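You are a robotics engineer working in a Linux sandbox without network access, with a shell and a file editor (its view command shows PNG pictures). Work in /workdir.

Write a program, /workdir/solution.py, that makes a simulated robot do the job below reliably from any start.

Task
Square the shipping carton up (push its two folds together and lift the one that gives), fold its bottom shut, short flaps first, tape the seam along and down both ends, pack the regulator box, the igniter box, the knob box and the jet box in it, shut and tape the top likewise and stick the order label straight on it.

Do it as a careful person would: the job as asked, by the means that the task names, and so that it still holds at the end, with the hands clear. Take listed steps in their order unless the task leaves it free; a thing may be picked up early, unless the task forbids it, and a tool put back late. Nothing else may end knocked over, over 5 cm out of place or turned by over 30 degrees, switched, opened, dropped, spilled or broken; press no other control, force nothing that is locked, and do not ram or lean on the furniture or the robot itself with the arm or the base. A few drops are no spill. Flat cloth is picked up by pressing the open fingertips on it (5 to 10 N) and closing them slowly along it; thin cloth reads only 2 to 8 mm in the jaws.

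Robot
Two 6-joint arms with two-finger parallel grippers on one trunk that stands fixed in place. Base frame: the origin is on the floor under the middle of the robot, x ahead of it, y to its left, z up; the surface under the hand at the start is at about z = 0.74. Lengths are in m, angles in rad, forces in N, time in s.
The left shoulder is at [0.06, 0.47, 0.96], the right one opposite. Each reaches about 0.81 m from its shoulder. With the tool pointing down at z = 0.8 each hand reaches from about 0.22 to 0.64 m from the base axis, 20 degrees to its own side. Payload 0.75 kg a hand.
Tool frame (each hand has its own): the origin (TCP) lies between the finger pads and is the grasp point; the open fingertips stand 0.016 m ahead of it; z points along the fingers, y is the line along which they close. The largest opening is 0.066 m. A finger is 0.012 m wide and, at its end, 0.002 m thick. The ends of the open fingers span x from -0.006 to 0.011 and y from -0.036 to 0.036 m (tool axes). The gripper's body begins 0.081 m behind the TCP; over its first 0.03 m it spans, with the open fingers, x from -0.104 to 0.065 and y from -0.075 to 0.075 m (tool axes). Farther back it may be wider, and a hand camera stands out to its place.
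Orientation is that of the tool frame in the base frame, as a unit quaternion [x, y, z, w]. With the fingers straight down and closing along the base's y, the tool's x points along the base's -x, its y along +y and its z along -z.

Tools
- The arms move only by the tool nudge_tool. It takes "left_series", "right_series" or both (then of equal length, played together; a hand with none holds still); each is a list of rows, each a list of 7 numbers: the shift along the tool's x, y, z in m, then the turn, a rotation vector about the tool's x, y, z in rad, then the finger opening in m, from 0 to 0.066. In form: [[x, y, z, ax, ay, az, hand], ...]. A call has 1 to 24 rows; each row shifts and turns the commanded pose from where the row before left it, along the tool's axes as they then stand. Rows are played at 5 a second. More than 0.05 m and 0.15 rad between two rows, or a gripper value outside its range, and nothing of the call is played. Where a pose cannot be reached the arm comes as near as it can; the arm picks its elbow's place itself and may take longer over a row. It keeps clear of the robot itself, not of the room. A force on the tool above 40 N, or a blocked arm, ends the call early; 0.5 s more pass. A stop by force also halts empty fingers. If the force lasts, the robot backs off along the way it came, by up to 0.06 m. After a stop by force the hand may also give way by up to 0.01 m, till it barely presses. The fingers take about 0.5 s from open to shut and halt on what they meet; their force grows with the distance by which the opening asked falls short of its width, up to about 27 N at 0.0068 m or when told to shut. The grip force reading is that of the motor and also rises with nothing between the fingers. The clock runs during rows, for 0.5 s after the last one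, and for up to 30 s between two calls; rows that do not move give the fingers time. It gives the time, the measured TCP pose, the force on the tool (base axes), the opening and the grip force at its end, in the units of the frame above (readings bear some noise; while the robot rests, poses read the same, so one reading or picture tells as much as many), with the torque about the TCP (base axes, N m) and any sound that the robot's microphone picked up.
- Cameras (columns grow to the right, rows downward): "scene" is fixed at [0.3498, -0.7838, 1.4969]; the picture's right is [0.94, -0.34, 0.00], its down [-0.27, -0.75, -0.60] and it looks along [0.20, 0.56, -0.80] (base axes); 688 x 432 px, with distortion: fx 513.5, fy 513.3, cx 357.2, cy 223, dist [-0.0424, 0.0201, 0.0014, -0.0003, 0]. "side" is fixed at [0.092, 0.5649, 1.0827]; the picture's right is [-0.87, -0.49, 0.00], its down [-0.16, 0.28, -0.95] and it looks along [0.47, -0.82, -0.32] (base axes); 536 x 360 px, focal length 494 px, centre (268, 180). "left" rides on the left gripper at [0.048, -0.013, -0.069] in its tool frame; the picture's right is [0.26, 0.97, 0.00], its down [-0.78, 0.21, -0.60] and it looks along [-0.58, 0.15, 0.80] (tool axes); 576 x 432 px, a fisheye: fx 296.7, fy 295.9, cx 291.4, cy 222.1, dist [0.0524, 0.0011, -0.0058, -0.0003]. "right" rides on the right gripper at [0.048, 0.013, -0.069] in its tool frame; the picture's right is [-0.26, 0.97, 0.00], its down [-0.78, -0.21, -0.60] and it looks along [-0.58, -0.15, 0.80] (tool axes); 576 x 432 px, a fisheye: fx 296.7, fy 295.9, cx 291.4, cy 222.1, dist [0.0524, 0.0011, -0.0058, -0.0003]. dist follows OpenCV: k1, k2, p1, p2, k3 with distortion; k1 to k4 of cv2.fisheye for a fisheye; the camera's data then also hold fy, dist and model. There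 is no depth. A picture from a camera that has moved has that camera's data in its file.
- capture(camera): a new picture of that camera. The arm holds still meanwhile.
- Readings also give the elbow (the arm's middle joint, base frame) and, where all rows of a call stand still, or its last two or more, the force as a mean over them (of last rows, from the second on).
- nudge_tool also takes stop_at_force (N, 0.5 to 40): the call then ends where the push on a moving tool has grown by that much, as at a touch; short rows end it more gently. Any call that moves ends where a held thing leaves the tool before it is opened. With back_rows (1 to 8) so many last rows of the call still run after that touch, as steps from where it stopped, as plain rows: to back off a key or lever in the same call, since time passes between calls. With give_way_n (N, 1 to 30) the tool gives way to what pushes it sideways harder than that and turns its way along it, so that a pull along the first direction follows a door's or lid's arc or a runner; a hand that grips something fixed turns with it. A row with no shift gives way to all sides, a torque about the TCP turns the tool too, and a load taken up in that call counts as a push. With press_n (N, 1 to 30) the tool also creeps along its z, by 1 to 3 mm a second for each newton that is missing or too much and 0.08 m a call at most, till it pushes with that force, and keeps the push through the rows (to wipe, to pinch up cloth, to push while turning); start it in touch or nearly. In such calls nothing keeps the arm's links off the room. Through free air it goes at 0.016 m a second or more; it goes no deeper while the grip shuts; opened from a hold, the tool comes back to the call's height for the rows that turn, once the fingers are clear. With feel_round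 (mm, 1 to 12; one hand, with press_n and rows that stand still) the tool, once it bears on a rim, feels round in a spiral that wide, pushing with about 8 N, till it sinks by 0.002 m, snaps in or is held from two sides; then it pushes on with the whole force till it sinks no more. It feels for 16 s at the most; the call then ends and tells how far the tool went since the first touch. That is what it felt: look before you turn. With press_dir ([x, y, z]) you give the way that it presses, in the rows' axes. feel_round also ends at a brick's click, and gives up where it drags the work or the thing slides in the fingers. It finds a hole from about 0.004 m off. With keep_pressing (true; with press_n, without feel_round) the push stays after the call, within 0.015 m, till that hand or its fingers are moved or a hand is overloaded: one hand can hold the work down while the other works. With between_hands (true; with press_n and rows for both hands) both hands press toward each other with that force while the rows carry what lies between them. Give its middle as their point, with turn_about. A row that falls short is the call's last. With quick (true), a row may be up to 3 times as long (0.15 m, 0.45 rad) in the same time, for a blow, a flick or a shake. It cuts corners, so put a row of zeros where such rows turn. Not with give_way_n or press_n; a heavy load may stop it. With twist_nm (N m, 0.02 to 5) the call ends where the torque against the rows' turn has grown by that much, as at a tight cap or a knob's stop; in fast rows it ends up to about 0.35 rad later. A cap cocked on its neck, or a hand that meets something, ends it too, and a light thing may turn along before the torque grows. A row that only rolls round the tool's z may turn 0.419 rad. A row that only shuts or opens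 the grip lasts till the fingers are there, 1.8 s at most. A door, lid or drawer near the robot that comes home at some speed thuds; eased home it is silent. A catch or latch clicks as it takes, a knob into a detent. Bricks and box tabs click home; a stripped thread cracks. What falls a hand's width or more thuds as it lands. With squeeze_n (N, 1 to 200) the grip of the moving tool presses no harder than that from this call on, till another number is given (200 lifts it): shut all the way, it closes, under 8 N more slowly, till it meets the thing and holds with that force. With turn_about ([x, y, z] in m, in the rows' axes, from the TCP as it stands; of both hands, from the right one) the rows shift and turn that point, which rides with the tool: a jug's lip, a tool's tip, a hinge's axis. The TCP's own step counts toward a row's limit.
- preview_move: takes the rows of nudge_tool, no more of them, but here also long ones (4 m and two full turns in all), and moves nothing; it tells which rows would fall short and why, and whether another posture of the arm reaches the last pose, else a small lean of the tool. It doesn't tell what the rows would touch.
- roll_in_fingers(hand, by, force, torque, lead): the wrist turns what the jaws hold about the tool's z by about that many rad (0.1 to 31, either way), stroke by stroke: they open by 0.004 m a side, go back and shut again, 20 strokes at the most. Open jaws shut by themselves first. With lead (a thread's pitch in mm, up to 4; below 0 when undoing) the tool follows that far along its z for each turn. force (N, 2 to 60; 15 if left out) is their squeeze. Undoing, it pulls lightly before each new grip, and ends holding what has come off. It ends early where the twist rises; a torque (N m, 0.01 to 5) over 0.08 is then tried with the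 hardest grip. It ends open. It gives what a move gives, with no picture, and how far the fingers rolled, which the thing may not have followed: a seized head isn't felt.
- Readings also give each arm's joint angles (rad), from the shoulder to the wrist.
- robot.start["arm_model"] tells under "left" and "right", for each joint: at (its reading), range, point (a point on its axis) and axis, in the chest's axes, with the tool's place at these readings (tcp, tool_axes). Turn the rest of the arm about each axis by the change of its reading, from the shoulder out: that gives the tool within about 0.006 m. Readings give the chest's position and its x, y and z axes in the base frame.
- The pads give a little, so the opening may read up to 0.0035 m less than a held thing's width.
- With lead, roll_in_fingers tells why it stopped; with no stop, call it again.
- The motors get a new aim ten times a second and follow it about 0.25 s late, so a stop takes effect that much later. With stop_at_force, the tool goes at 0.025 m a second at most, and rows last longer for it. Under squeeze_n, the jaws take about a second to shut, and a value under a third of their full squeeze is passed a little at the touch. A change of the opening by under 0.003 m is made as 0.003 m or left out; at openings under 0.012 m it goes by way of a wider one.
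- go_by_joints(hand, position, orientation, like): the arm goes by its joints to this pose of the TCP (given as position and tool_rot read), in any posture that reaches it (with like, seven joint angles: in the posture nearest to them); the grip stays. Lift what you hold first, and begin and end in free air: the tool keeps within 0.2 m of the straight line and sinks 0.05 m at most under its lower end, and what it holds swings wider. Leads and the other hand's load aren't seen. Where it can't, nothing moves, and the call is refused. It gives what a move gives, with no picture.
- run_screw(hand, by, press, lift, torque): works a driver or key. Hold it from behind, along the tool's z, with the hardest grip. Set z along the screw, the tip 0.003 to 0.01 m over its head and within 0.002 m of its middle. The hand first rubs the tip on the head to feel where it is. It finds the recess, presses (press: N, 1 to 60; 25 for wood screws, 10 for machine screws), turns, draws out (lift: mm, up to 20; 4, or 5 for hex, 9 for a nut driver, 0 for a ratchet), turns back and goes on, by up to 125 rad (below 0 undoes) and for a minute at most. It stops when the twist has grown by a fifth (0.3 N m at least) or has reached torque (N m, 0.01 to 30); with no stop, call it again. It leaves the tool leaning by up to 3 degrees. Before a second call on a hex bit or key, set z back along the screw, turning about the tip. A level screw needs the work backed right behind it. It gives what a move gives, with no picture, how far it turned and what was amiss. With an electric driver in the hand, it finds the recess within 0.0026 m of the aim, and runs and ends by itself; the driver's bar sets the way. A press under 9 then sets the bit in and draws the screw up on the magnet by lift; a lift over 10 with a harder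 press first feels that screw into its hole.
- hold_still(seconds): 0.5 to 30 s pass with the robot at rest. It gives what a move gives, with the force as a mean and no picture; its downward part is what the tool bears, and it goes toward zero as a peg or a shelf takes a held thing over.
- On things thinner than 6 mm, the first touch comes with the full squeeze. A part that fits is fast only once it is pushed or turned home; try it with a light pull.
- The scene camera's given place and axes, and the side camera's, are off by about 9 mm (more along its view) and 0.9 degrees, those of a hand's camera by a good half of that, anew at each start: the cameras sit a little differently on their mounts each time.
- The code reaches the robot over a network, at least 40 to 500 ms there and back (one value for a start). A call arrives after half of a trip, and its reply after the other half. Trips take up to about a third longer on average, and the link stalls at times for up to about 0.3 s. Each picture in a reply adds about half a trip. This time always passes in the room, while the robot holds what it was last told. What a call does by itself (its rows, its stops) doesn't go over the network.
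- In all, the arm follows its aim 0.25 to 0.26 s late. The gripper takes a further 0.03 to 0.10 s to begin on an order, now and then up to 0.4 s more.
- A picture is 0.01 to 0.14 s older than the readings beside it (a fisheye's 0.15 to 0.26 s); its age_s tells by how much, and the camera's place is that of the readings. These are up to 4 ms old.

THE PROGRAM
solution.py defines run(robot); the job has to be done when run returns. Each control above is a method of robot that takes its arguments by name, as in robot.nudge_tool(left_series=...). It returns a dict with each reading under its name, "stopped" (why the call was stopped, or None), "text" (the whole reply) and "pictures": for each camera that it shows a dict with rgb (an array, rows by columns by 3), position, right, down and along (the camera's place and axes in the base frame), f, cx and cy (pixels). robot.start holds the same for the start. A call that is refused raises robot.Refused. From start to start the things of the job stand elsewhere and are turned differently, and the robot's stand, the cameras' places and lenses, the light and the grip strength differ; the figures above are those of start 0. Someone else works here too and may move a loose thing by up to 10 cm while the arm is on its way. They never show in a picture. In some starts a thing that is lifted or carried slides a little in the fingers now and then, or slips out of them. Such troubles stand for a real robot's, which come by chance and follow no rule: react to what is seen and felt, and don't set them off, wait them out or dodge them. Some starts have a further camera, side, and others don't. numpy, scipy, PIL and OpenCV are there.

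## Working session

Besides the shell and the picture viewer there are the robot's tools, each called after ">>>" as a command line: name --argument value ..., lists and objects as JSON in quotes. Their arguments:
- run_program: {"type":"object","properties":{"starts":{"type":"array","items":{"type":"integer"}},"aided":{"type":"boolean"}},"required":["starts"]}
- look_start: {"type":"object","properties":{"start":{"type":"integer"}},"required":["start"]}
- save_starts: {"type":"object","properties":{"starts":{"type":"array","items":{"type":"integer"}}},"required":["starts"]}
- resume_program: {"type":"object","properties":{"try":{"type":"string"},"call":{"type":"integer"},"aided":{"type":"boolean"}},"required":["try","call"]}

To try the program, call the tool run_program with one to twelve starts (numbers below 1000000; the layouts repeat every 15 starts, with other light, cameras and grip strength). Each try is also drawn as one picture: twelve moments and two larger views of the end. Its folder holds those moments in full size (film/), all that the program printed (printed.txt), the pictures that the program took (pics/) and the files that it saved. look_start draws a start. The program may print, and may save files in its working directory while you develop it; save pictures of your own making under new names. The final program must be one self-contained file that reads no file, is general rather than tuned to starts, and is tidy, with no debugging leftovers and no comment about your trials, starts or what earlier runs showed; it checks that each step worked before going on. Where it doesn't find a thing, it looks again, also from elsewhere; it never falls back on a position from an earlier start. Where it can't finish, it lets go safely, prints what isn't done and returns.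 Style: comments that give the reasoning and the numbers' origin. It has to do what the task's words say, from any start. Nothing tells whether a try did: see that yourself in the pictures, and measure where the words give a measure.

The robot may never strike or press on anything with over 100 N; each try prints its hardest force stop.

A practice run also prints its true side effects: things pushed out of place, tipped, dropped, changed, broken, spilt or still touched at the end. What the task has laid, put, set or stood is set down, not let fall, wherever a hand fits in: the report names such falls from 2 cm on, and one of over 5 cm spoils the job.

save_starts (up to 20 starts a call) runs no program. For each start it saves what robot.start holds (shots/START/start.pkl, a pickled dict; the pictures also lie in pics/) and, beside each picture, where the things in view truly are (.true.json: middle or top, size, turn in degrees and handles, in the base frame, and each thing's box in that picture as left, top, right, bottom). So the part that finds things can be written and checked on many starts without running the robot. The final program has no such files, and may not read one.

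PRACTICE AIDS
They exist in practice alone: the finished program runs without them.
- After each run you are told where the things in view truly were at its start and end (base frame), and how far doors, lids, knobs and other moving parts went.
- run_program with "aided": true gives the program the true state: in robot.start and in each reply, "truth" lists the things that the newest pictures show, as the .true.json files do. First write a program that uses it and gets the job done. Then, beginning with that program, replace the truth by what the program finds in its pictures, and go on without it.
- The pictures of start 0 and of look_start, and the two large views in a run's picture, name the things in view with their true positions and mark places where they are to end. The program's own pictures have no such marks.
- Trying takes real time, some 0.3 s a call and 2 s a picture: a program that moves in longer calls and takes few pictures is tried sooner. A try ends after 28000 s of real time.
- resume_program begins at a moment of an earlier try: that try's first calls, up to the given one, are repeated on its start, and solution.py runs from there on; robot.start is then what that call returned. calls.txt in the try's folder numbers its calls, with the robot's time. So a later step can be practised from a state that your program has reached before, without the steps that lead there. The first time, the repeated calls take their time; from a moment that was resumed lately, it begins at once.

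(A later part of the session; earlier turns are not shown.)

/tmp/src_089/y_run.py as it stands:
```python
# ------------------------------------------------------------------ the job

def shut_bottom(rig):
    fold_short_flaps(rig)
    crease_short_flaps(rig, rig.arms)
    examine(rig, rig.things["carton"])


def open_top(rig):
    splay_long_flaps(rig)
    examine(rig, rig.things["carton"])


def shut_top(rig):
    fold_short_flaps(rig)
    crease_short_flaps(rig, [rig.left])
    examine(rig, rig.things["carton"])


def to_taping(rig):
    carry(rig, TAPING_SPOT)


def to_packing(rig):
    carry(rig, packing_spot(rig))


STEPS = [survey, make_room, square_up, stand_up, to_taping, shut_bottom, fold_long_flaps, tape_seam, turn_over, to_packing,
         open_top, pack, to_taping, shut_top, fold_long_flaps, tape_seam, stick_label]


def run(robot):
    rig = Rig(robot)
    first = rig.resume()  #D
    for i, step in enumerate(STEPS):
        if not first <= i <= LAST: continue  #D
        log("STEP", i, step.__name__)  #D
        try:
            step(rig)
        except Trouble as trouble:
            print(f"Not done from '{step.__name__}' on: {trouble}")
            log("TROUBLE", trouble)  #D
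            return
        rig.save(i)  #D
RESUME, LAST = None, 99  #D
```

```bash
cd /workdir; cat src/y_run.py src/h_tape.py
```

```text
# ------------------------------------------------------------------ the job

def given(*functions, **arguments):
    return [partial(function, **arguments) for function in functions]


# Each step with the check that looks whether it has worked. A check also brings the things' poses up to date.
JOB = [("find the things", survey, lambda rig: rig.edge is not None),
       ("make room", make_room, has_room),
       ("square the carton", square_up, squared),
       ("stand it bottom up", stand_up, stands),
       ("place it for taping", *given(carry, stands_at, spot=taping_spot)),
       ("fold the short bottom flaps", shut_short_flaps, short_flaps_in),
       ("shut and tape the bottom", seal, sealed),
       ("turn the carton over", turn_over, is_upright),
       ("place it for packing", *given(carry, stands_at, spot=packing_spot)),
       ("open its top wide", splay_long_flaps, long_flaps_out),
       *[(f"pack the {name}", *given(pack, packed, name=name)) for name in PACKING],
       ("place it for taping again", *given(carry, stands_at, spot=taping_spot)),
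       ("fold the short top flaps", shut_short_flaps, short_flaps_in),
       ("shut and tape the top", seal, sealed),
       ("stick the label on", stick_label, labelled)]
ATTEMPTS = 5


def accomplish(rig, name, step, check):
    """Do a step until its check holds. Things may be moved or slip meanwhile, so a mishap only leads to a new look."""
    for _ in range(ATTEMPTS):
        try:
            step(rig)
        except Trouble as trouble:
            print(f"Mishap in '{name}': {trouble}")
            log("MISHAP", trouble)  #D
            rig.back_off()
        if check(rig):
            return
        log("AGAIN", name); print("again:", name)  #D
    raise Trouble(f"it did not work in {ATTEMPTS} attempts")


def run(robot):
    rig = Rig(robot)
    first = rig.resume()  #D
    for i, entry in enumerate(JOB):
        if not first <= i <= LAST: continue  #D
        log("STEP", i, entry[0])  #D
        try:
            accomplish(rig, *entry)
        except (Trouble, robot.Refused) as trouble:
            print(f"Gave up: {trouble}. Not done:", "; ".join(name for name, _, _ in JOB[i:]))
            log("TROUBLE", trouble)  #D
            with suppress(Trouble, robot.Refused):
                rig.back_off()
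            return
        rig.save(i)  #D
    rig.rest(*rig.arms)
RESUME, LAST = None, 99  #D
# ------------------------------------------------------------------- taping

SWING_SPOT = np.array([0.43, -0.52, 0])   # where the hand turns the gun round, clear of the carton
AIMING = (-0.11, 0.045, -14)              # where the roller is shown to the left camera

# The right hand on the gun's handle, close to the head, in the gun's axes. Its slant keeps
# it off the roll, and keeps the wrist from coming straight in the middle of the seam.
GUN_GRIP = np.array([-0.04, -0.016, -0.004]), frame([sin(36), 0, -cos(36)], -Y)


def gun_axes(carton, lean):
    """The gun hanging head down over the seam and leaning forward."""
    a, b = -Z * cos(lean) - carton.t * sin(lean), Z * sin(lean) - carton.t * cos(lean)
    return np.column_stack([a, b, np.cross(a, b)])


def roller_pose(carton, grip, along, up, lean, aside=0.0, heel=0.0):
    """The hand's pose that brings the gun's roller to a place on the seam."""
    G = turn(carton.t, heel) @ gun_axes(carton, lean)
    return carton.at(along, aside, up) + G @ (grip[0] - ROLLER), G @ grip[1]


def gun_way(place):
    """From the gun at rest to the gun hanging ready. It is stood on its head (193 mm from the grip) before
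    it is lifted: held level, it would twist in the fingers."""
    def raised(point, pitch, course, up):
        return level(point, TABLE + 0.193 * sin(pitch) + 0.025 * cos(pitch) + up), turn(Z, course) @ turn(Y, pitch) @ GUN_GRIP[1]

    start, last = level(place) + turn(Z, place[2]) @ GUN_GRIP[0], COURSE + 90
    return ([raised(start + (SWING_SPOT - start) * s, 50 * s, place[2] + (30 - place[2]) * s, 0.008 * (s > 0))
             for s in np.linspace(0, 1, 11)],
            [raised(SWING_SPOT, np.interp(course, (110, last), (50, 90)), course, np.interp(course, (30, 50), (0.008, 0.06)))
             for course in np.linspace(30, last, 16)])


def fetch_gun(rig):
    arm, gun = rig.right, rig.things["tape gun"]
    sight(rig, arm, gun)
    lift, swing = gun_way(gun.pose)
    rig.approach(arm, [(0, [offset(lift[0], Z * 0.12)] + lift + swing + [roller_pose(rig.things["carton"], GUN_GRIP, *AIMING)], None)], 0.05)
    confirm(rig, arm, gun)
    lift, swing = gun_way(gun.pose)
    rig.go({arm: offset(lift[0], Z * 0.05)}, exact=True)
    rig.go({arm: lift[0]}, 0.01, exact=True)
    rig.grasp(arm, gun, 0.015, 0.036)
    if rig.gun_home is None:   # It is set already if the gun has slipped away from its place.
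        rig.gun_home = gun.pose.copy()
    rig.follow({arm: through(lift, 0.012, 0.06)}, [arm])
    rig.follow({arm: through(swing, 0.02, 0.1)})


def stow_gun(rig):
    arm = rig.right
    lift, swing = gun_way(rig.gun_home)
    rig.shift({arm: Z * 0.12 - rig.things["carton"].v * 0.05})
    rig.go({arm: (level(swing[-1][0], arm.aim[0][2]), swing[-1][1])}, 0.03)
    rig.follow({arm: through([arm.aim] + swing[::-1], 0.02, 0.1)})
    rig.follow({arm: through(lift[::-1], 0.012, 0.06)}, [arm])
    rig.release(arm, 0.05)
    rig.things["tape gun"].pose, rig.gun_home = rig.gun_home, None
    rig.go({arm: offset(arm.aim, Z * 0.08, 0.05)})


def gun_miss(shot, carton, along, up, lean):
    """From a picture taken along the seam: how far the roller lies beside the seam and above
    the place that it was sent to, and by what angle (rad) the gun hangs over to that side."""
    steps = np.arange(-60, 61)[:, None, None] * 0.001

    def tape_round(spot):
        middle = carton.at(along, 0, up) + gun_axes(carton, lean) @ (spot - ROLLER)
        return sample(shot.colour("tape"), shot.pixels(middle + steps * carton.v + steps.swapaxes(0, 1) * Z))

    # The tape round the roller is 48 mm wide, with other colours beside it and below.
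    band = np.pad(np.ones((49, 19), np.float32), ((6, 6), (6, 0)))
    match = cv2.matchTemplate(tape_round(ROLLER - Y * 0.008), band, cv2.TM_CCOEFF_NORMED)
    i, j = np.unravel_index(match.argmax(), match.shape)
    roll = tape_round(np.array([0.062, -0.036, 0]))[:, 50:70].mean(1) > 0.5   # its face, 80 mm above the roller
    if match.max() < 0.5 or not 30 < roll.sum() < 65:
        raise Trouble("the gun is not over the seam")
    # The seam is the one dark line on the top.
    top = carton.at(along + 0.045) + steps[35:86] * carton.v + steps[40:81].swapaxes(0, 1) * carton.t
    bright = sample(shot.tone, shot.pixels(top))[..., 2].mean(1)
    dip = (bright[:-10] + bright[10:]) / 2 - bright[5:-5]
    seam = (dip.argmax() - 20) * (dip.max() > 0.08)
    log("   roller", i - 30, j - 42, "seam", seam, "tilt", np.degrees((i + 30 - np.flatnonzero(roll).mean()) / 80).round(1), match.max().round(2), roll.sum(), dip.max().round(2))  #D
    return (i - 30 - seam) * 0.001, (j - 42) * 0.001, (i + 30 - np.flatnonzero(roll).mean()) / 80


def aim_gun(rig):
    """The gun turns and slides in the fingers, and its tape takes only within 15 mm of the seam and about 5 degrees
    of straight. So the camera of the hand that holds the flaps measures it. Returns the true grip."""
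    carton, (left, right), grip = rig.things["carton"], rig.arms, GUN_GRIP
    rig.shift({left: -Z * 0.012}, touching=[left])
    rig.go({right: (level(right.aim[0], roller_pose(carton, grip, *AIMING)[0][2]), right.aim[1])})
    for _ in range(4):
        rig.go({right: roller_pose(carton, grip, *AIMING)}, exact=True)
        aside, up, tilt = gun_miss(rig.look(left), carton, *AIMING)
        M = rot(-Y * tilt)
        grip = ROLLER + M @ (grip[0] - ROLLER + X * up + Z * aside), M @ grip[1]
        rig.held = grip; rig.state()  #D
        if np.hypot(aside, up) < 0.006 and abs(tilt) < 0.04:
            break
    return grip


def run_tape(rig, grip):
    """One stroke: up the far end wall, along the seam and down the near end wall, where the blade cuts.
    The left hand holds the flaps until the tape does, and then keeps the carton from sliding.
    Tape that takes is heard to rip off the roll. Returns whether it was laid in one piece."""
    carton, (left, right) = rig.things["carton"], rig.arms

    def roll(*keys, step=0.006):
        rig.heard = ""
        rig.follow({right: through([right.aim] + [roller_pose(carton, grip, *key) for key in keys], step, 0.05)}, [right])
        rig.state(keys[-1])  #D
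        return rig.heard

    def steady(across, up):
        away = carton.t * cos(63) + carton.v * sin(63)
        return tipped(carton.at(0, across, up), frame(-Z - away, left_of(away), Z))

    roll((-0.15, 0.03, -22), step=0.012)
    rig.go({right: roller_pose(carton, grip, -0.15, -0.038, -26)}, 0.012, exact=True)
    # The roller meets an end wall 0.1355 from the middle. Pressed there, it sags by 0.8 of what it is aimed beyond.
    for along in (-0.104, -0.094, -0.084):
        sag = 0.8 * (along + 0.127)
        if "rip" in roll((along, sag - 0.048, -26)):
            break
    far = roll((along + 0.003, sag - 0.006, -26))
    # Pressed on the top, the hand gives way by 5 mm and 2.5 degrees toward the far side.
    give = -0.004, 2.5
    # The roller passes the corners in the air: pressed over them, it would twist the gun in the fingers.
    top = roll((-0.142, 0, -24), (-0.136, 0.022, -18), (-0.107, 0.022, -10), (-0.107, -0.003, -8, *give))
    top += roll((-0.05, -0.003, 2, *give))
    if "rip" not in far or "snap" in top:
        raise Trouble("the tape has not taken")
    rig.shift({left: Z * 0.065})
    left.grip = 0
    rig.go({left: steady(0.062, 0.02)}, exact=True)
    rig.go({left: steady(0.062, -0.026)}, 0.006, [left])
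    top += roll((0.02, -0.003, 8, *give))
    top += roll((0.112, -0.003, 18, *give))
    top += roll((0.12, 0.022, 22), (0.146, 0.016, 42), (0.15, -0.008, 58))
    rig.go({left: steady(0.012, -0.028)}, 0.01, [left])   # In line with the push, so that the carton does not turn.
    for along in (0.1, 0.09, 0.08):
        sag = 0.5 * (0.1 - along)
        near = roll((0.128, -0.008, 58), (along, sag - 0.006, 58), step=0.004) + roll((along, sag - 0.016, 58))
        if "rip" in near:
            break
    roll((along, sag - 0.034, 58))
    roll((0.14, -0.042, 48), (0.155, -0.046, 20), (0.165, -0.046, 8))
    roll((0.24, -0.046, 8))
    log("stroke", *[h.replace("heard:", "") + " |" for h in (far, top, near)])  #D
    return "rip" in near and "snap" not in top + near


def seal(rig):
    """Fold the long flaps and tape them. Whatever happens meanwhile, the gun goes back to its place."""
    carton, rig.strip_whole = rig.things["carton"], False
    fold_long_flaps(rig)
    before = carton.centre
    locate([rig.view(rig.right, carton.at(-0.24, -0.1, 0.24), carton.centre)], carton)
    if np.linalg.norm(carton.centre - before) > 0.025:
        raise Trouble("the carton has slid from under the hand")
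    fetch_gun(rig)
    rig.save("gun")  #D
    try:
        rig.strip_whole = run_tape(rig, aim_gun(rig))
    finally:
        rig.shift({rig.left: Z * 0.1 + carton.v * 0.05})
        rig.rest(rig.left)
        if rig.right.held:
            stow_gun(rig)


def tape_along(shots, line, across):
    """The share of a line's points that are taped. Glare changes the tape's colour, so it is told by being unlike
    the card on both sides: bare card differs by under 0.02, tape in one shot or another by over 0.08."""
    unlike = []
    for shot in shots:
        pixels = shot.pixels(line + np.array([-0.054, -0.048, -0.042, -0.011, 0.006, 0.011, 0.042, 0.048, 0.054])[:, None, None] * across)
        one, middle, other = sample(shot.tone, pixels)[..., :2].reshape(3, 3, -1, 2).mean(1)
        unlike.append(np.linalg.norm([one - middle, other - middle], axis=-1).min(0) * (sample(shot.tone, pixels)[..., 2].min(0) > -1.8))
    return (np.max(unlike, axis=0) > 0.045).mean()


def sealed(rig):
    """Whether one strip of tape is seen along the whole seam and 30 mm or more down both end walls."""
    carton = rig.things["carton"]
    carton, shots = examine(rig, carton.altered(slice(4, 8), 90), carton.altered(slice(4, 8), (50, 90, 50, 90)))
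    shares = [tape_along(shots, np.linspace(carton.at(-0.116), carton.at(0.116)), carton.v)]
    for arm in rig.arms:
        shot = rig.view(arm, carton.at(0.27 * arm.sign, -0.02, 0.11), carton.at(0.1 * arm.sign))
        shares.append(tape_along([shot], np.linspace(*(carton.at(0.1235 * arm.sign, 0, up) for up in (-0.01, -0.03))), carton.v))
    log("taped", np.round(shares, 2), rig.strip_whole)  #D
    return rig.strip_whole and min(shares) > 0.7
```

```bash
cd /workdir; dev/cfg None 99 dev/all.py; python3 -c "import solution"; cat src/a_head.py src/d_motion.py
```

```text
"""Erect a shipping carton, tape its bottom, pack four boxes, tape its top and label it.

Lengths are in m. Angles are in degrees wherever a helper such as heading() or
turn() takes them; joint angles and rotation vectors are in rad.
"""
import copy
import re
from contextlib import suppress
from functools import partial
from itertools import product

import cv2
import numpy as np
from scipy.spatial.transform import Rotation
import pickle, glob, time, os, sys  #D
np.set_printoptions(precision=3, suppress=True, linewidth=200)  #D
LOG = []  #D
def log(*a):  #D
    if not LOG: LOG.append(open('log.txt', 'w'))  #D
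    print(*a, file=LOG[0], flush=True)  #D

X, Y, Z = np.eye(3)
TABLE = 0.74


class Trouble(Exception):
    """A step cannot be done or did not work."""


# ---------------------------------------------------------------- geometry

def unit(v):
    return np.asarray(v, float) / np.linalg.norm(v)


def cos(deg):
    return np.cos(np.radians(deg))


def sin(deg):
    return np.sin(np.radians(deg))


def heading(deg):
    return np.array([cos(deg), sin(deg), 0.0])


def bearing(v):
    return np.degrees(np.arctan2(v[1], v[0]))


def wrap(deg, period=360):
    return (deg + period / 2) % period - period / 2


def level(p, z=0.0):
    return np.array([p[0], p[1], z])


def left_of(v):
    return np.array([-v[1], v[0], 0.0])


def rot(w):
    return cv2.Rodrigues(np.asarray(w, float))[0]


def turn(axis, deg):
    return rot(axis * np.radians(deg))


def rotvec(R):
    return Rotation.from_matrix(R).as_rotvec()


def frame(along, closing, bulge=np.zeros(3)):
    """Tool axes with the fingers pointing 'along' and shutting along 'closing'.
    With 'bulge', the hand's bulky side (the depth camera, on its -x) is turned that way."""
    z = unit(along)
    y = unit(closing - z * (closing @ z))
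    if np.cross(y, z) @ bulge > 0:
        y = -y
    return np.column_stack([np.cross(y, z), y, z])


def tipped(point, R, gap=0.0, side=np.zeros(3)):
    """Tool pose that puts the fingertips (16 mm ahead of the TCP) at a point.
    With open jaws and a 'side', it is the tip of the finger on that side."""
    return point - R @ [0, np.sign(R[:, 1] @ side) * gap / 2, 0.016], R


def offset(pose, shift=0.0, back=0.0):
    """A pose shifted, and drawn back along the fingers."""
    return pose[0] + shift - pose[1][:, 2] * back, pose[1]


def between(a, b, step=0.02, twist=0.09, count=None):
    """Evenly spaced poses after pose a, up to pose b."""
    w = rotvec(a[1].T @ b[1])
    count = count or int(max(1, np.ceil(np.linalg.norm(b[0] - a[0]) / step), np.ceil(np.linalg.norm(w) / twist)))
    return [(a[0] + (b[0] - a[0]) * s, a[1] @ rot(w * s)) for s in np.arange(1, count + 1) / count]


def through(poses, step=0.02, twist=0.09):
    return [poses[0]] + [p for a, b in zip(poses, poses[1:]) for p in between(a, b, step, twist)]


def cuboid(low, high):
    """The six faces of a box, as corners (6, 4, 3)."""
    corners = np.array([[(low, high)[i >> k & 1][k] for k in range(3)] for i in range(8)], float)
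    return corners[[[0, 1, 3, 2], [4, 5, 7, 6], [0, 1, 5, 4], [2, 3, 7, 6], [0, 2, 6, 4], [1, 3, 7, 5]]]


# -------------------------------------------------------------- kinematics
# Link lengths, the upper arm's bend and the joint ranges are those of
# robot.start["arm_model"]. The third of the seven joint readings never moves
# and is left out; the left arm mirrors the right one.

UPPER, FORE, HAND, BEND = 0.3058, 0.3000, 0.1997, 0.196
SHOULDER = {"left": np.array([0.06, 0.47, 0.96]), "right": np.array([0.06, -0.47, 0.96])}
MIRROR = {"left": np.array([-1, 1, 1, -1, 1, -1.0]), "right": np.ones(6)}
RANGE = np.array([[-3.054, 3.054], [-1.815, 1.222], [0.035, 3.106], [-3.054, 3.054], [-1.833, 2.199], [-3.054, 3.054]])
FLANGE = np.column_stack([-Z, Y, X])


def links(side, q):
    """Elbow, wrist, TCP and tool axes at joint angles q."""
    q = q * MIRROR[side]
    R = rot(Z * q[0])
    elbow = SHOULDER[side] + R @ rot(Y * (q[1] + BEND))[:, 2] * UPPER
    R = R @ rot(Y * (q[1] + q[2] - np.pi / 2))
    wrist = elbow + R[:, 0] * FORE
    R = R @ rot(X * q[3]) @ rot(Y * q[4]) @ rot(X * q[5])
    return elbow, wrist, wrist + R[:, 0] * HAND, R @ FLANGE


def forward(side, q):
    return links(side, q)[2:]


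def inverse(side, pose):
    """The elbow-up postures that reach a pose: none, or one for each way the wrist can bend."""
    w = pose[0] - pose[1][:, 2] * HAND - SHOULDER[side]
    d = np.linalg.norm(w)
    if not 0.1 < d < UPPER + FORE - 0.001:
        return []
    q1 = np.arctan2(w[1], w[0])
    q2 = np.arccos(w[2] / d) - np.arccos((UPPER**2 + d * d - FORE**2) / (2 * UPPER * d)) - BEND
    q3 = np.pi + BEND - np.arccos((UPPER**2 + FORE**2 - d * d) / (2 * UPPER * FORE))
    M = (rot(Z * q1) @ rot(Y * (q2 + q3 - np.pi / 2))).T @ pose[1] @ FLANGE.T
    found = [np.array([q1, q2, q3, np.arctan2(s * M[1, 0], -s * M[2, 0]), s * np.arccos(np.clip(M[0, 0], -1, 1)),
                       np.arctan2(s * M[0, 1], s * M[0, 2])]) * MIRROR[side] for s in (1, -1)]
    return [q for q in found if np.all((q > RANGE[:, 0]) & (q < RANGE[:, 1]))]


def nearest(side, pose, q):
    return min(inverse(side, pose), key=lambda k: np.abs(k - q).sum(), default=None)


def advance(side, q, pose, splits=4):
    """The posture in which the hand arrives at a pose by the straight way from posture q; None if it would have to jump."""
    end = nearest(side, pose, q)
    if end is None or np.abs(end - q).max() < 0.5:
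        return end
    if splits:
        q = advance(side, q, between(forward(side, q), pose, count=2)[0], splits - 1)
        return None if q is None else advance(side, q, pose, splits - 1)
    return None

# ------------------------------------------------------------------ motion

OPEN = 0.066
REACH = 0.595   # shoulder to wrist; the arm is straight at 0.606 and weak near it
REST = np.array([-0.1, -0.5, 1.7, 0, 1.3, 0])   # hand drawn in, high, on its own side

# The hand as balls (x, y, z, radius in the tool frame), after the robot's description:
# the fingers' rail, the depth camera on -x, the fisheye on +x, the motor and the wrist.
BODY = np.array([[0, y, -0.098, 0.02] for y in (-0.055, -0.028, 0, 0.028, 0.055)]
                + [[-0.082, 0, -0.112, 0.028], [-0.045, 0, -0.115, 0.02], [0.044, 0, -0.072, 0.024],
                   [0.04, 0, -0.105, 0.022], [0, 0, -0.135, 0.035], [0, 0, -0.17, 0.04]])
FINGER = np.array([[0, 0.001, 0.011, 0.005], [0, 0.002, 0, 0.006], [0, 0.005, -0.015, 0.008],
                   [0, 0.009, -0.035, 0.012], [0, 0.014, -0.06, 0.018]])


def hand_balls(pose, gap, load=()):
    finger = FINGER + [0, gap / 2, 0, 0]
    balls = np.vstack([BODY, finger, finger * [1, -1, 1, 1], *load])
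    return np.column_stack([pose[0] + balls[:, :3] @ pose[1].T, balls[:, 3]])


def clearance(balls, faces):
    """Least distance from any ball to any of the (rectangular) faces."""
    offset = balls[:, None, :3] - faces[:, 0]
    for edge in (faces[:, 1] - faces[:, 0], faces[:, 3] - faces[:, 0]):
        share = np.clip((offset * edge).sum(-1) / ((edge * edge).sum(-1) + 1e-12), 0, 1)
        offset = offset - share[..., None] * edge
    return (np.linalg.norm(offset, axis=-1) - balls[:, 3:]).min()


def spacing(balls, others):
    return (np.linalg.norm(balls[:, None, :3] - others[:, :3], axis=-1) - balls[:, 3:] - others[:, 3]).min()


def body_clearance(balls):
    """Least distance to the robot's base plate and the arms' feet. The robot halts a hand 6 mm short of them."""
    plate = np.hypot(np.maximum(balls[:, 0] - 0.18, 0), np.maximum(balls[:, 2] - 0.835, 0)) - balls[:, 3]
    return min(plate.min(), spacing(balls, np.array([[*level(p, 0.85), 0.11] for p in SHOULDER.values()])))


def friction_band(side, q):
    """Reading less command at which each joint comes to rest, after turning up and after turning down.

    Friction sets the band's width; the shoulder also sags, the more the farther the hand is out."""
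    _, wrist, tcp, _ = links(side, q)
    out = np.linalg.norm(level((wrist + tcp) / 2 - SHOULDER[side])) - 0.39
    middle = np.array([0, 0.2 + 3.2 * out, -0.1, 0, 0.15, 0])
    half = np.array([0.17, 1.0 + 1.4 * out, 0.45, 0.2, 0.25, 0.22])
    return np.radians([middle - half, middle + half])


class Arm:
    """One arm. All poses are true ones: the joints' readings plus the offsets that survey() finds."""

    def __init__(self, side):
        self.side, self.sign = side, 1 if side == "left" else -1
        self.offset, self.mount_error, self.table_tone = np.zeros(6), np.zeros(6), None
        self.grip, self.held, self.load = OPEN, None, ()   # load: the held thing as balls in the tool frame
        self.way = np.zeros(6, int)   # for each joint: 1 if it last turned downward

    def read(self, reply):
        self.q = np.delete(reply[self.side + "_joint angles"], 2)
        self.gap = reply[self.side + "_finger_gap"]
        self.force = np.array(reply[self.side + "_contact_force"])

    @property
    def pose(self):
        return forward(self.side, self.q + self.offset)

    @property
    def aim(self):
        """Where the hand was last meant to be. What it presses on keeps it from there."""
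        return forward(self.side, self.aim_q + self.offset)

    def postures(self, poses, start=None):
        """The ways to pass through all poses without a jump, each as an array of joint readings."""
        if max(np.linalg.norm(p - R[:, 2] * HAND - SHOULDER[self.side]) for p, R in poses) > REACH + 0.008 * (start is not None):
            return []
        if start is None and any(p[0] < 0.36 and body_clearance(hand_balls((p, R), OPEN)) < 0.014 for p, R in poses):
            return []
        found = []
        for q in inverse(self.side, poses[0]) if start is None else [start + self.offset]:
            chain = []
            for pose in poses:
                q = advance(self.side, q, pose)
                if q is None:
                    break
                chain.append(q - self.offset)
            else:
                margin = 0.06 * (start is None)
                if np.all((chain > RANGE[:, 0] + margin) & (chain < RANGE[:, 1] - margin)):
                    found.append(np.array(chain))
        return found

    def reaches(self, poses):
        """Whether the arm can follow the poses with its wrist well bent forward. Near straight, it whirls."""
        return any(chain[:, 4].min() > 0.25 for chain in self.postures(poses))

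    def eased(self, pose):
        """The pose, leaned about its fingertips toward the shoulder just as far as the arm's reach requires."""
        tips = offset(pose, back=-0.016)[0]
        axis = unit(np.cross(pose[1][:, 2], tips - SHOULDER[self.side]))
        for lean in np.arange(0, 45, 0.5):
            leaned = tipped(tips, turn(axis, lean) @ pose[1])
            if np.linalg.norm(offset(leaned, back=HAND)[0] - SHOULDER[self.side]) < REACH - 0.012:
                return leaned
        return pose

    def balls(self, q):
        elbow, wrist, tcp, R = links(self.side, q + self.offset)
        forearm = [[*(wrist + (elbow - wrist) * s), 0.04] for s in np.linspace(0, 1, 6)]
        return np.vstack([hand_balls((tcp, R), self.grip, self.load), forearm])

    def rows(self, chain):
        """Rows for nudge_tool that lead along joint postures, with the friction allowed for."""
        rows = []
        for q in chain:
            moved = np.abs(q - self.aim_q) > 0.0015
            self.way = np.where(moved, q < self.aim_q, self.way)
            self.aim_q = np.where(moved, q, self.aim_q)
            p, R = forward(self.side, q - friction_band(self.side, q)[self.way, range(6)])
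            shift, spin = self.sent[1].T @ (p - self.sent[0]), rotvec(self.sent[1].T @ R)
            shift *= min(1, 0.049 / (np.linalg.norm(shift) + 1e-12))
            spin *= min(1, 0.148 / (np.linalg.norm(spin) + 1e-12))
            self.sent = self.sent[0] + self.sent[1] @ shift, self.sent[1] @ rot(spin)
            rows.append([*map(float, shift), *map(float, spin), float(self.grip)])
        return rows

    def restart(self):
        """Take the reading as the command, as the robot does after a stop."""
        self.aim_q, self.sent = self.q.copy(), forward(self.side, self.q)

    def settle(self, before):
        """After a move in free air the joints that moved lie at the edge of their friction band.
        Counting from there makes the next move take out whatever miss is left."""
        band, sent = friction_band(self.side, self.q), nearest(self.side, self.sent, self.q)
        lag = np.clip(self.q - (self.q if sent is None else sent), *band)
        lag = np.where((self.q - before) * (1 - 2 * self.way) > 0.006, band[self.way, range(6)], lag)
        self.aim_q, self.sent = self.q.copy(), forward(self.side, self.q - lag)


class Stopped(Trouble):
    """The robot ended a move early."""


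class Rig:
    """Both arms, and the things that they have to keep clear of."""

    def __init__(self, robot):
        self.robot, self.things, self.packed, self.fixed, self.heard = robot, {}, {}, ROOM, ""
        self.front = self.edge = None   # where the table ends toward the robot and toward its left
        self.gun_home, self.strip_whole = None, False
        self.left, self.right = self.arms = Arm("left"), Arm("right")
        self.truth = {}  #D
        self.call("hold_still", seconds=0.5)
        for arm in self.arms:
            arm.restart()

    def call(self, name, **arguments):
        reply = getattr(self.robot, name)(**arguments)
        self.debug(reply)  #D
        self.heard += " ".join(re.findall(r"heard:.*", reply["text"]))
        if "left_joint angles" in reply:
            for arm in self.arms:
                arm.read(reply)
        return reply

    def play(self, chains, touching=()):
        """Lead arms along joint postures, together; the other arm holds still."""
        before = {arm: arm.q.copy() for arm in chains}
        first, stops, count = 0, 0, max(map(len, chains.values())) + 1
        while first < count:
            steps = range(first, min(first + 24, count))
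            series = {arm.side + "_series": arm.rows([chains[arm][min(i, len(chains[arm]) - 1)] for i in steps])
                      if arm in chains else [[0.0] * 6 + [float(arm.grip)]] * len(steps) for arm in self.arms}
            reply = self.call("nudge_tool", **series)
            stop = reply["stopped"] or "out of reach" in reply["text"] and "a pose was out of reach"
            first += len(steps)
            if stop:
                self.report(chains, reply)  #D
                log(*[l[:300] for l in reply["text"].split("\n") if "reach" in l or "stopped" in l], [a.q.round(2) for a in chains])  #D
                for arm in self.arms:
                    arm.restart()
                # The robot also stops when a flap that merely slid between the fingers comes out of them,
                # and when friction in the joints adds to an intended push and the sum reads 40 N.
                row, stops = re.search(r"row (\d+)", stop), stops + 1
                slid = "left the tool" in stop and not any(arm.held for arm in self.arms)
                pushed = "force" in stop and touching
                for arm in self.arms:
                    if "left the tool" in stop and f"{arm.side} hand" in stop:
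                        arm.held, arm.load = None, ()
                if not row or stops > 3 or not (slid or pushed):
                    raise Stopped(stop)
                first = steps[0] + int(row[1]) + (4 if pushed else 0)
        self.report(chains, reply)  #D
        for arm in chains:
            if arm not in touching:
                arm.settle(before[arm])

    def follow(self, paths, touching=()):
        """Lead hands along equally many poses, a row to each; more where a joint would have to turn fast."""
        for _ in range(4):
            paths = {arm: path if arm.held or arm.postures(path, arm.aim_q) else list(map(arm.eased, path))
                     for arm, path in paths.items()}
            chains = {arm: arm.postures(path, arm.aim_q) for arm, path in paths.items()}
            if not all(chains.values()):
                log("NO CHAIN", [(a.side, a.aim_q, p[0][0], p[-1][0]) for a, p in paths.items() if not chains[a]])  #D
                raise Trouble("a hand cannot follow its path")
            fast = np.max([np.abs(np.diff([arm.aim_q, *chains[arm][0]], axis=0)).max(1) for arm in paths], axis=0) > 0.25
            if not fast.any():
                break
            paths = {arm: [p for a, b, more in zip([arm.aim] + path, path, fast) for p in between(a, b, count=1 + more)]
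                     for arm, path in paths.items()}
        self.play({arm: chain[0] for arm, chain in chains.items()}, touching)

    def go(self, goals, step=0.02, touching=(), exact=False):
        """Move hands straight to poses. With 'exact', a miss of over 2 mm is taken out afterwards."""
        count = max(len(between(arm.aim, goal, step)) for arm, goal in goals.items())
        self.follow({arm: between(arm.aim, goal, count=count) for arm, goal in goals.items()}, touching)
        if exact and any(np.linalg.norm(arm.pose[0] - goal[0]) > 0.002 for arm, goal in goals.items()):
            self.go(goals, step, touching)

    def shift(self, moves, **how):
        self.go({arm: (arm.aim[0] + move, arm.aim[1]) for arm, move in moves.items()}, **how)

    def jaws(self, gaps):
        for arm, gap in gaps.items():
            arm.grip = gap
        reply = self.call("nudge_tool", **{arm.side + "_series": [[0.0] * 6 + [float(arm.grip)]] * 3 for arm in self.arms})
        log("jaws", [(a.side[0], round(a.gap * 1000, 1)) for a in gaps], reply["stopped"] or "")  #D
        if reply["stopped"]:
            for arm in self.arms:
                arm.restart()

    def grasp(self, arm, thing, thinnest, thickest, load=()):
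        """Shut the jaws and check by their opening that the thing is between them."""
        self.jaws({arm: 0})
        if not thinnest <= arm.gap <= thickest:
            raise Trouble(f"the {thing.name} was not gripped")
        arm.held, arm.load = thing, load

    def release(self, arm, gap):
        arm.held, arm.load = None, ()
        self.jaws({arm: min(gap, OPEN)})

    def back_off(self):
        """After a mishap: lower what is still held until it rests on something, let go, and draw both hands away."""
        for arm in self.arms:
            with suppress(Trouble):
                while arm.held and TABLE < arm.aim[0][2] > arm.pose[0][2] - 0.012:
                    self.shift({arm: -Z * 0.012}, step=0.004, touching=[arm])
            self.release(arm, arm.gap + 0.02)
        for arm in self.arms:
            with suppress(Trouble):
                self.go({arm: offset(arm.pose, Z * 0.01)}, 0.01)   # A hand that still presses would drag along what it touches.
                self.go({arm: offset(arm.aim, Z * 0.01, 0.05)}, 0.01)
                out = level(arm.aim[0] - SHOULDER[arm.side])
                self.shift({arm: Z * max(1.03 - arm.aim[0][2], 0) - unit(out) * max(np.linalg.norm(out) - 0.52, 0)})
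        self.rest(*self.arms)

    def faces(self, *skip):
        skip += self.left.held, self.right.held
        return np.concatenate([self.fixed] + [t.solid() for t in self.things.values() if t not in skip])

    def other(self, arm):
        return self.arms[arm is self.left]

    def room(self, arm):
        """A function that gives how far this arm, in a posture, is from the things and the other arm."""
        faces, others = self.faces(), self.other(arm).balls(self.other(arm).q)

        def free(q):
            balls = arm.balls(q)
            return min(clearance(balls, faces), spacing(balls, others), body_clearance(balls))
        return free

    def travel(self, arm, goal):
        """Go to a posture through free air, joint by joint, arching over or round what is in the way."""
        if spacing(arm.balls(goal), self.other(arm).balls(self.other(arm).q)) < 0.015:
            self.rest(self.other(arm))
        start, free = arm.aim_q, self.room(arm)
        s, straightest = np.linspace(0, 1, 25), min(0.4, start[2], goal[2]) - 0.001
        need = np.minimum(0.03, np.minimum(free(start) + 0.2 * s, free(goal) + 0.2 * (1 - s)) - 0.004)
        best = -np.inf, None
        for arch in sorted(product((0, -0.3), np.arange(0, -0.9, -0.1), (0, 0.3, -0.3)), key=np.linalg.norm):
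            def path(s, arch=arch):
                return start + np.outer(s, goal - start) + np.outer(np.sin(np.pi * s), [*arch, 0, 0, 0])
            margin = min(min(free(q) - n, q[2] - straightest, 3 - q[2]) for q, n in zip(path(s), need))
            best = max(best, (margin, path), key=lambda b: b[0])
            if margin >= 0:
                break
        log("travel", arm.side, goal.round(1), np.round(arch, 1), round(best[0], 3))  #D
        if best[0] < -0.025:
            raise Trouble(f"no free way for the {arm.side} arm")
        fine = best[1](np.linspace(0, 1, 121))
        poses = [forward(arm.side, q) for q in fine]
        cost = np.cumsum([0] + [max(np.linalg.norm(b[0] - a[0]) / 0.035, np.linalg.norm(rotvec(a[1].T @ b[1])) / 0.13,
                                    np.abs(k - q).max() / 0.15) for a, b, q, k in zip(poses, poses[1:], fine, fine[1:])])
        marks = np.linspace(0, cost[-1], int(cost[-1]) + 3)[1:]
        self.play({arm: best[1](np.interp(marks, cost + np.arange(121) * 1e-9, np.linspace(0, 1, 121)))})
        if np.abs(arm.q - goal).max() > 0.3:
            raise Trouble(f"the {arm.side} arm ended in another posture")

    def choose(self, arm, options):
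        """Of options (cost, poses, tag), take the cheapest that the arm can follow.
        Returns its tag and the posture to begin in. A wrist bent backward counts extra."""
        best = np.inf, None, None
        for cost, poses, tag in sorted(options, key=lambda option: option[0]):
            if cost >= best[0]:
                break
            for chain in arm.postures(through(poses, 0.03, 0.15)):
                total = cost + 0.02 * np.abs(chain[0] - arm.q).sum() + 0.5 * (chain[0][4] < 0) + (np.abs(chain[:, 4]).min() < 0.2)
                best = min(best, (total, tag, chain[0]), key=lambda b: b[0])
        if best[2] is None:
            raise Trouble(f"the {arm.side} hand cannot reach")
        return best[1:]

    def approach(self, arm, options, gap):
        """Choose among options, go to the first pose with the jaws at 'gap', and return the tag."""
        tag, q = self.choose(arm, options)
        arm.grip = gap
        self.travel(arm, q)
        return tag

    def rest(self, *arms):
        for arm in arms:
            if np.abs(arm.q - REST).max() > 0.1:
                self.travel(arm, REST)

    def look(self, arm):
        """A picture from where the hand is, once the soft joints have come to rest."""
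        self.call("hold_still", seconds=0.5)
        picture = self.call("capture", camera=arm.side)["pictures"][arm.side]
        self.keep(arm, picture)  #D
        return Shot(arm, picture)

    def view(self, arm, eye, target, roll=0):
        """A picture of a target from about 'eye', with the hand rolled about so far from its easy posture."""
        arm.grip = OPEN
        free, options = self.room(arm), []
        # The fingers fill the picture's lower half, so the target is put 13 degrees above the middle.
        own = frame([-0.39, 0.1 * arm.sign, 0.914], Y)
        for back, extra in product((0, 0.04, 0.08, 0.12), (0, 25, -25, 50, -50)):
            place = eye + unit(SHOULDER[arm.side] + Z * 0.2 - eye) * back
            gaze = unit(target - place)
            R = turn(gaze, roll + extra) @ frame(gaze, left_of(place - SHOULDER[arm.side])) @ own.T
            pose = place - R @ [0.048, -0.013 * arm.sign, -0.069], R
            options += [(back + abs(extra) / 500, q[0]) for q in arm.postures([pose]) if q[0][4] > 0.2]
        for _, q in sorted(options, key=lambda option: option[0]):
            if free(q) > 0.025:
                self.travel(arm, q)
                return self.look(arm)
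        raise Trouble(f"the {arm.side} camera finds no place to look from")

    def debug(self, r):  #D
        self.clock = r.get("clock", getattr(self, "clock", 0))  #D
        self.now = {t["name"].replace("shipping carton ", "").replace("shipping ", ""): t for t in r.get("truth", [])} or getattr(self, "now", {})  #D
        self.truth.update(self.now)  #D
        for l in r["text"].split("\n"):  #D
            if l.startswith("heard"): log("   ", l[:100])  #D
    def report(self, chains, r):  #D
        for a in chains:  #D
            log(round(self.clock), a.side[0], a.pose[0], "miss", ((a.pose[0] - a.aim[0]) * 1000).round(), np.degrees(rotvec(a.pose[1] @ a.aim[1].T)).round(), "F", a.force.round(), "g", round(a.gap * 1000, 1), (r["stopped"] or "")[:90], "SHORT" * ("out of reach" in r["text"]))  #D
    def state(self, tag=""):  #D
        t = self.now; c = t.get("carton")  #D
        s = " ".join(f"{''.join(w[0] for w in k.split())}={v['now']:.0f}" for k, v in sorted(t.items()) if "now" in v and abs(v["now"]) > 1.5 and k != "back wall")  #D
        if c: log("   >>", tag, c["centre"], c["yaw"], c["tilt"], s, *[(t[k]["centre"], t[k]["yaw"], t[k]["tilt"]) for k in t if k == tag])  #D
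    def save(self, name):  #D
        things = {k: (t.pose, t.z, getattr(t, "upright", None)) for k, t in self.things.items()}  #D
        rest = {k: v for k, v in self.__dict__.items() if k not in ("robot", "things", "left", "right", "arms", "packed")}; rest["done"] = list(self.packed)  #D
        pickle.dump((things, rest, [dict(a.__dict__, held=a.held and a.held.name) for a in self.arms]), open(f"state_{name}.pkl", "wb")); log("SAVED", name, "clock", self.clock)  #D
    def resume(self):  #D
        if not RESUME: return 0  #D
        found = [pickle.load(open(f, "rb")) for run in RESUME[0].split() for f in glob.glob(f"/workdir/runs/{run}*/state_{RESUME[1]}.pkl")]  #D
        things, rest, arms = min(found, key=lambda d: abs(d[1]["clock"] - self.clock) + 10 * np.abs(d[2][0]["q"] - self.left.q).sum() + 10 * np.abs(d[2][1]["q"] - self.right.q).sum())  #D
        if abs(rest["clock"] - self.clock) > 4: raise SystemExit(f"wrong call: clock {self.clock} for {rest['clock']}")  #D
        self.__dict__.update(rest)  #D
        for a, d in zip(self.arms, arms): a.__dict__.update(d); a.load = a.load or ()  #D
        self.things = rebuild(things); self.packed = {n: Box(n) for n in BOXES if n not in self.things}  #D
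        for a in self.arms: a.held = self.things.get(a.held) if isinstance(a.held, str) else None  #D
        return RESUME[2] if len(RESUME) > 2 else RESUME[1] + 1  #D
    def keep(self, arm, picture):  #D
        self.count = getattr(self, "count", 0) + 1  #D
        log("shot", self.count, arm.side, arm.q.round(2))  #D
        pickle.dump(dict(side=arm.side, q=arm.q.copy(), pic=picture, truth=self.now, offset=arm.offset, mount=arm.mount_error, tone=arm.table_tone, things={k: (t.pose, t.z, getattr(t, 'upright', None)) for k, t in self.things.items()}), open(f"shot_{self.count:03d}.pkl", "wb"))  #D
def rebuild(things):  #D
    out, fresh = {}, {e[0].name: e[0] for e in wanted()}  #D
    for k, (pose, z, upright) in things.items():  #D
        t = fresh[k] if len(pose) == 3 else Thing("carton", "card", lying, pose, detail=20) if len(pose) == 4 else Carton(upright, pose, 0)  #D
        t.pose, t.z, out[k] = np.array(pose), z, t  #D
    return out  #D
```

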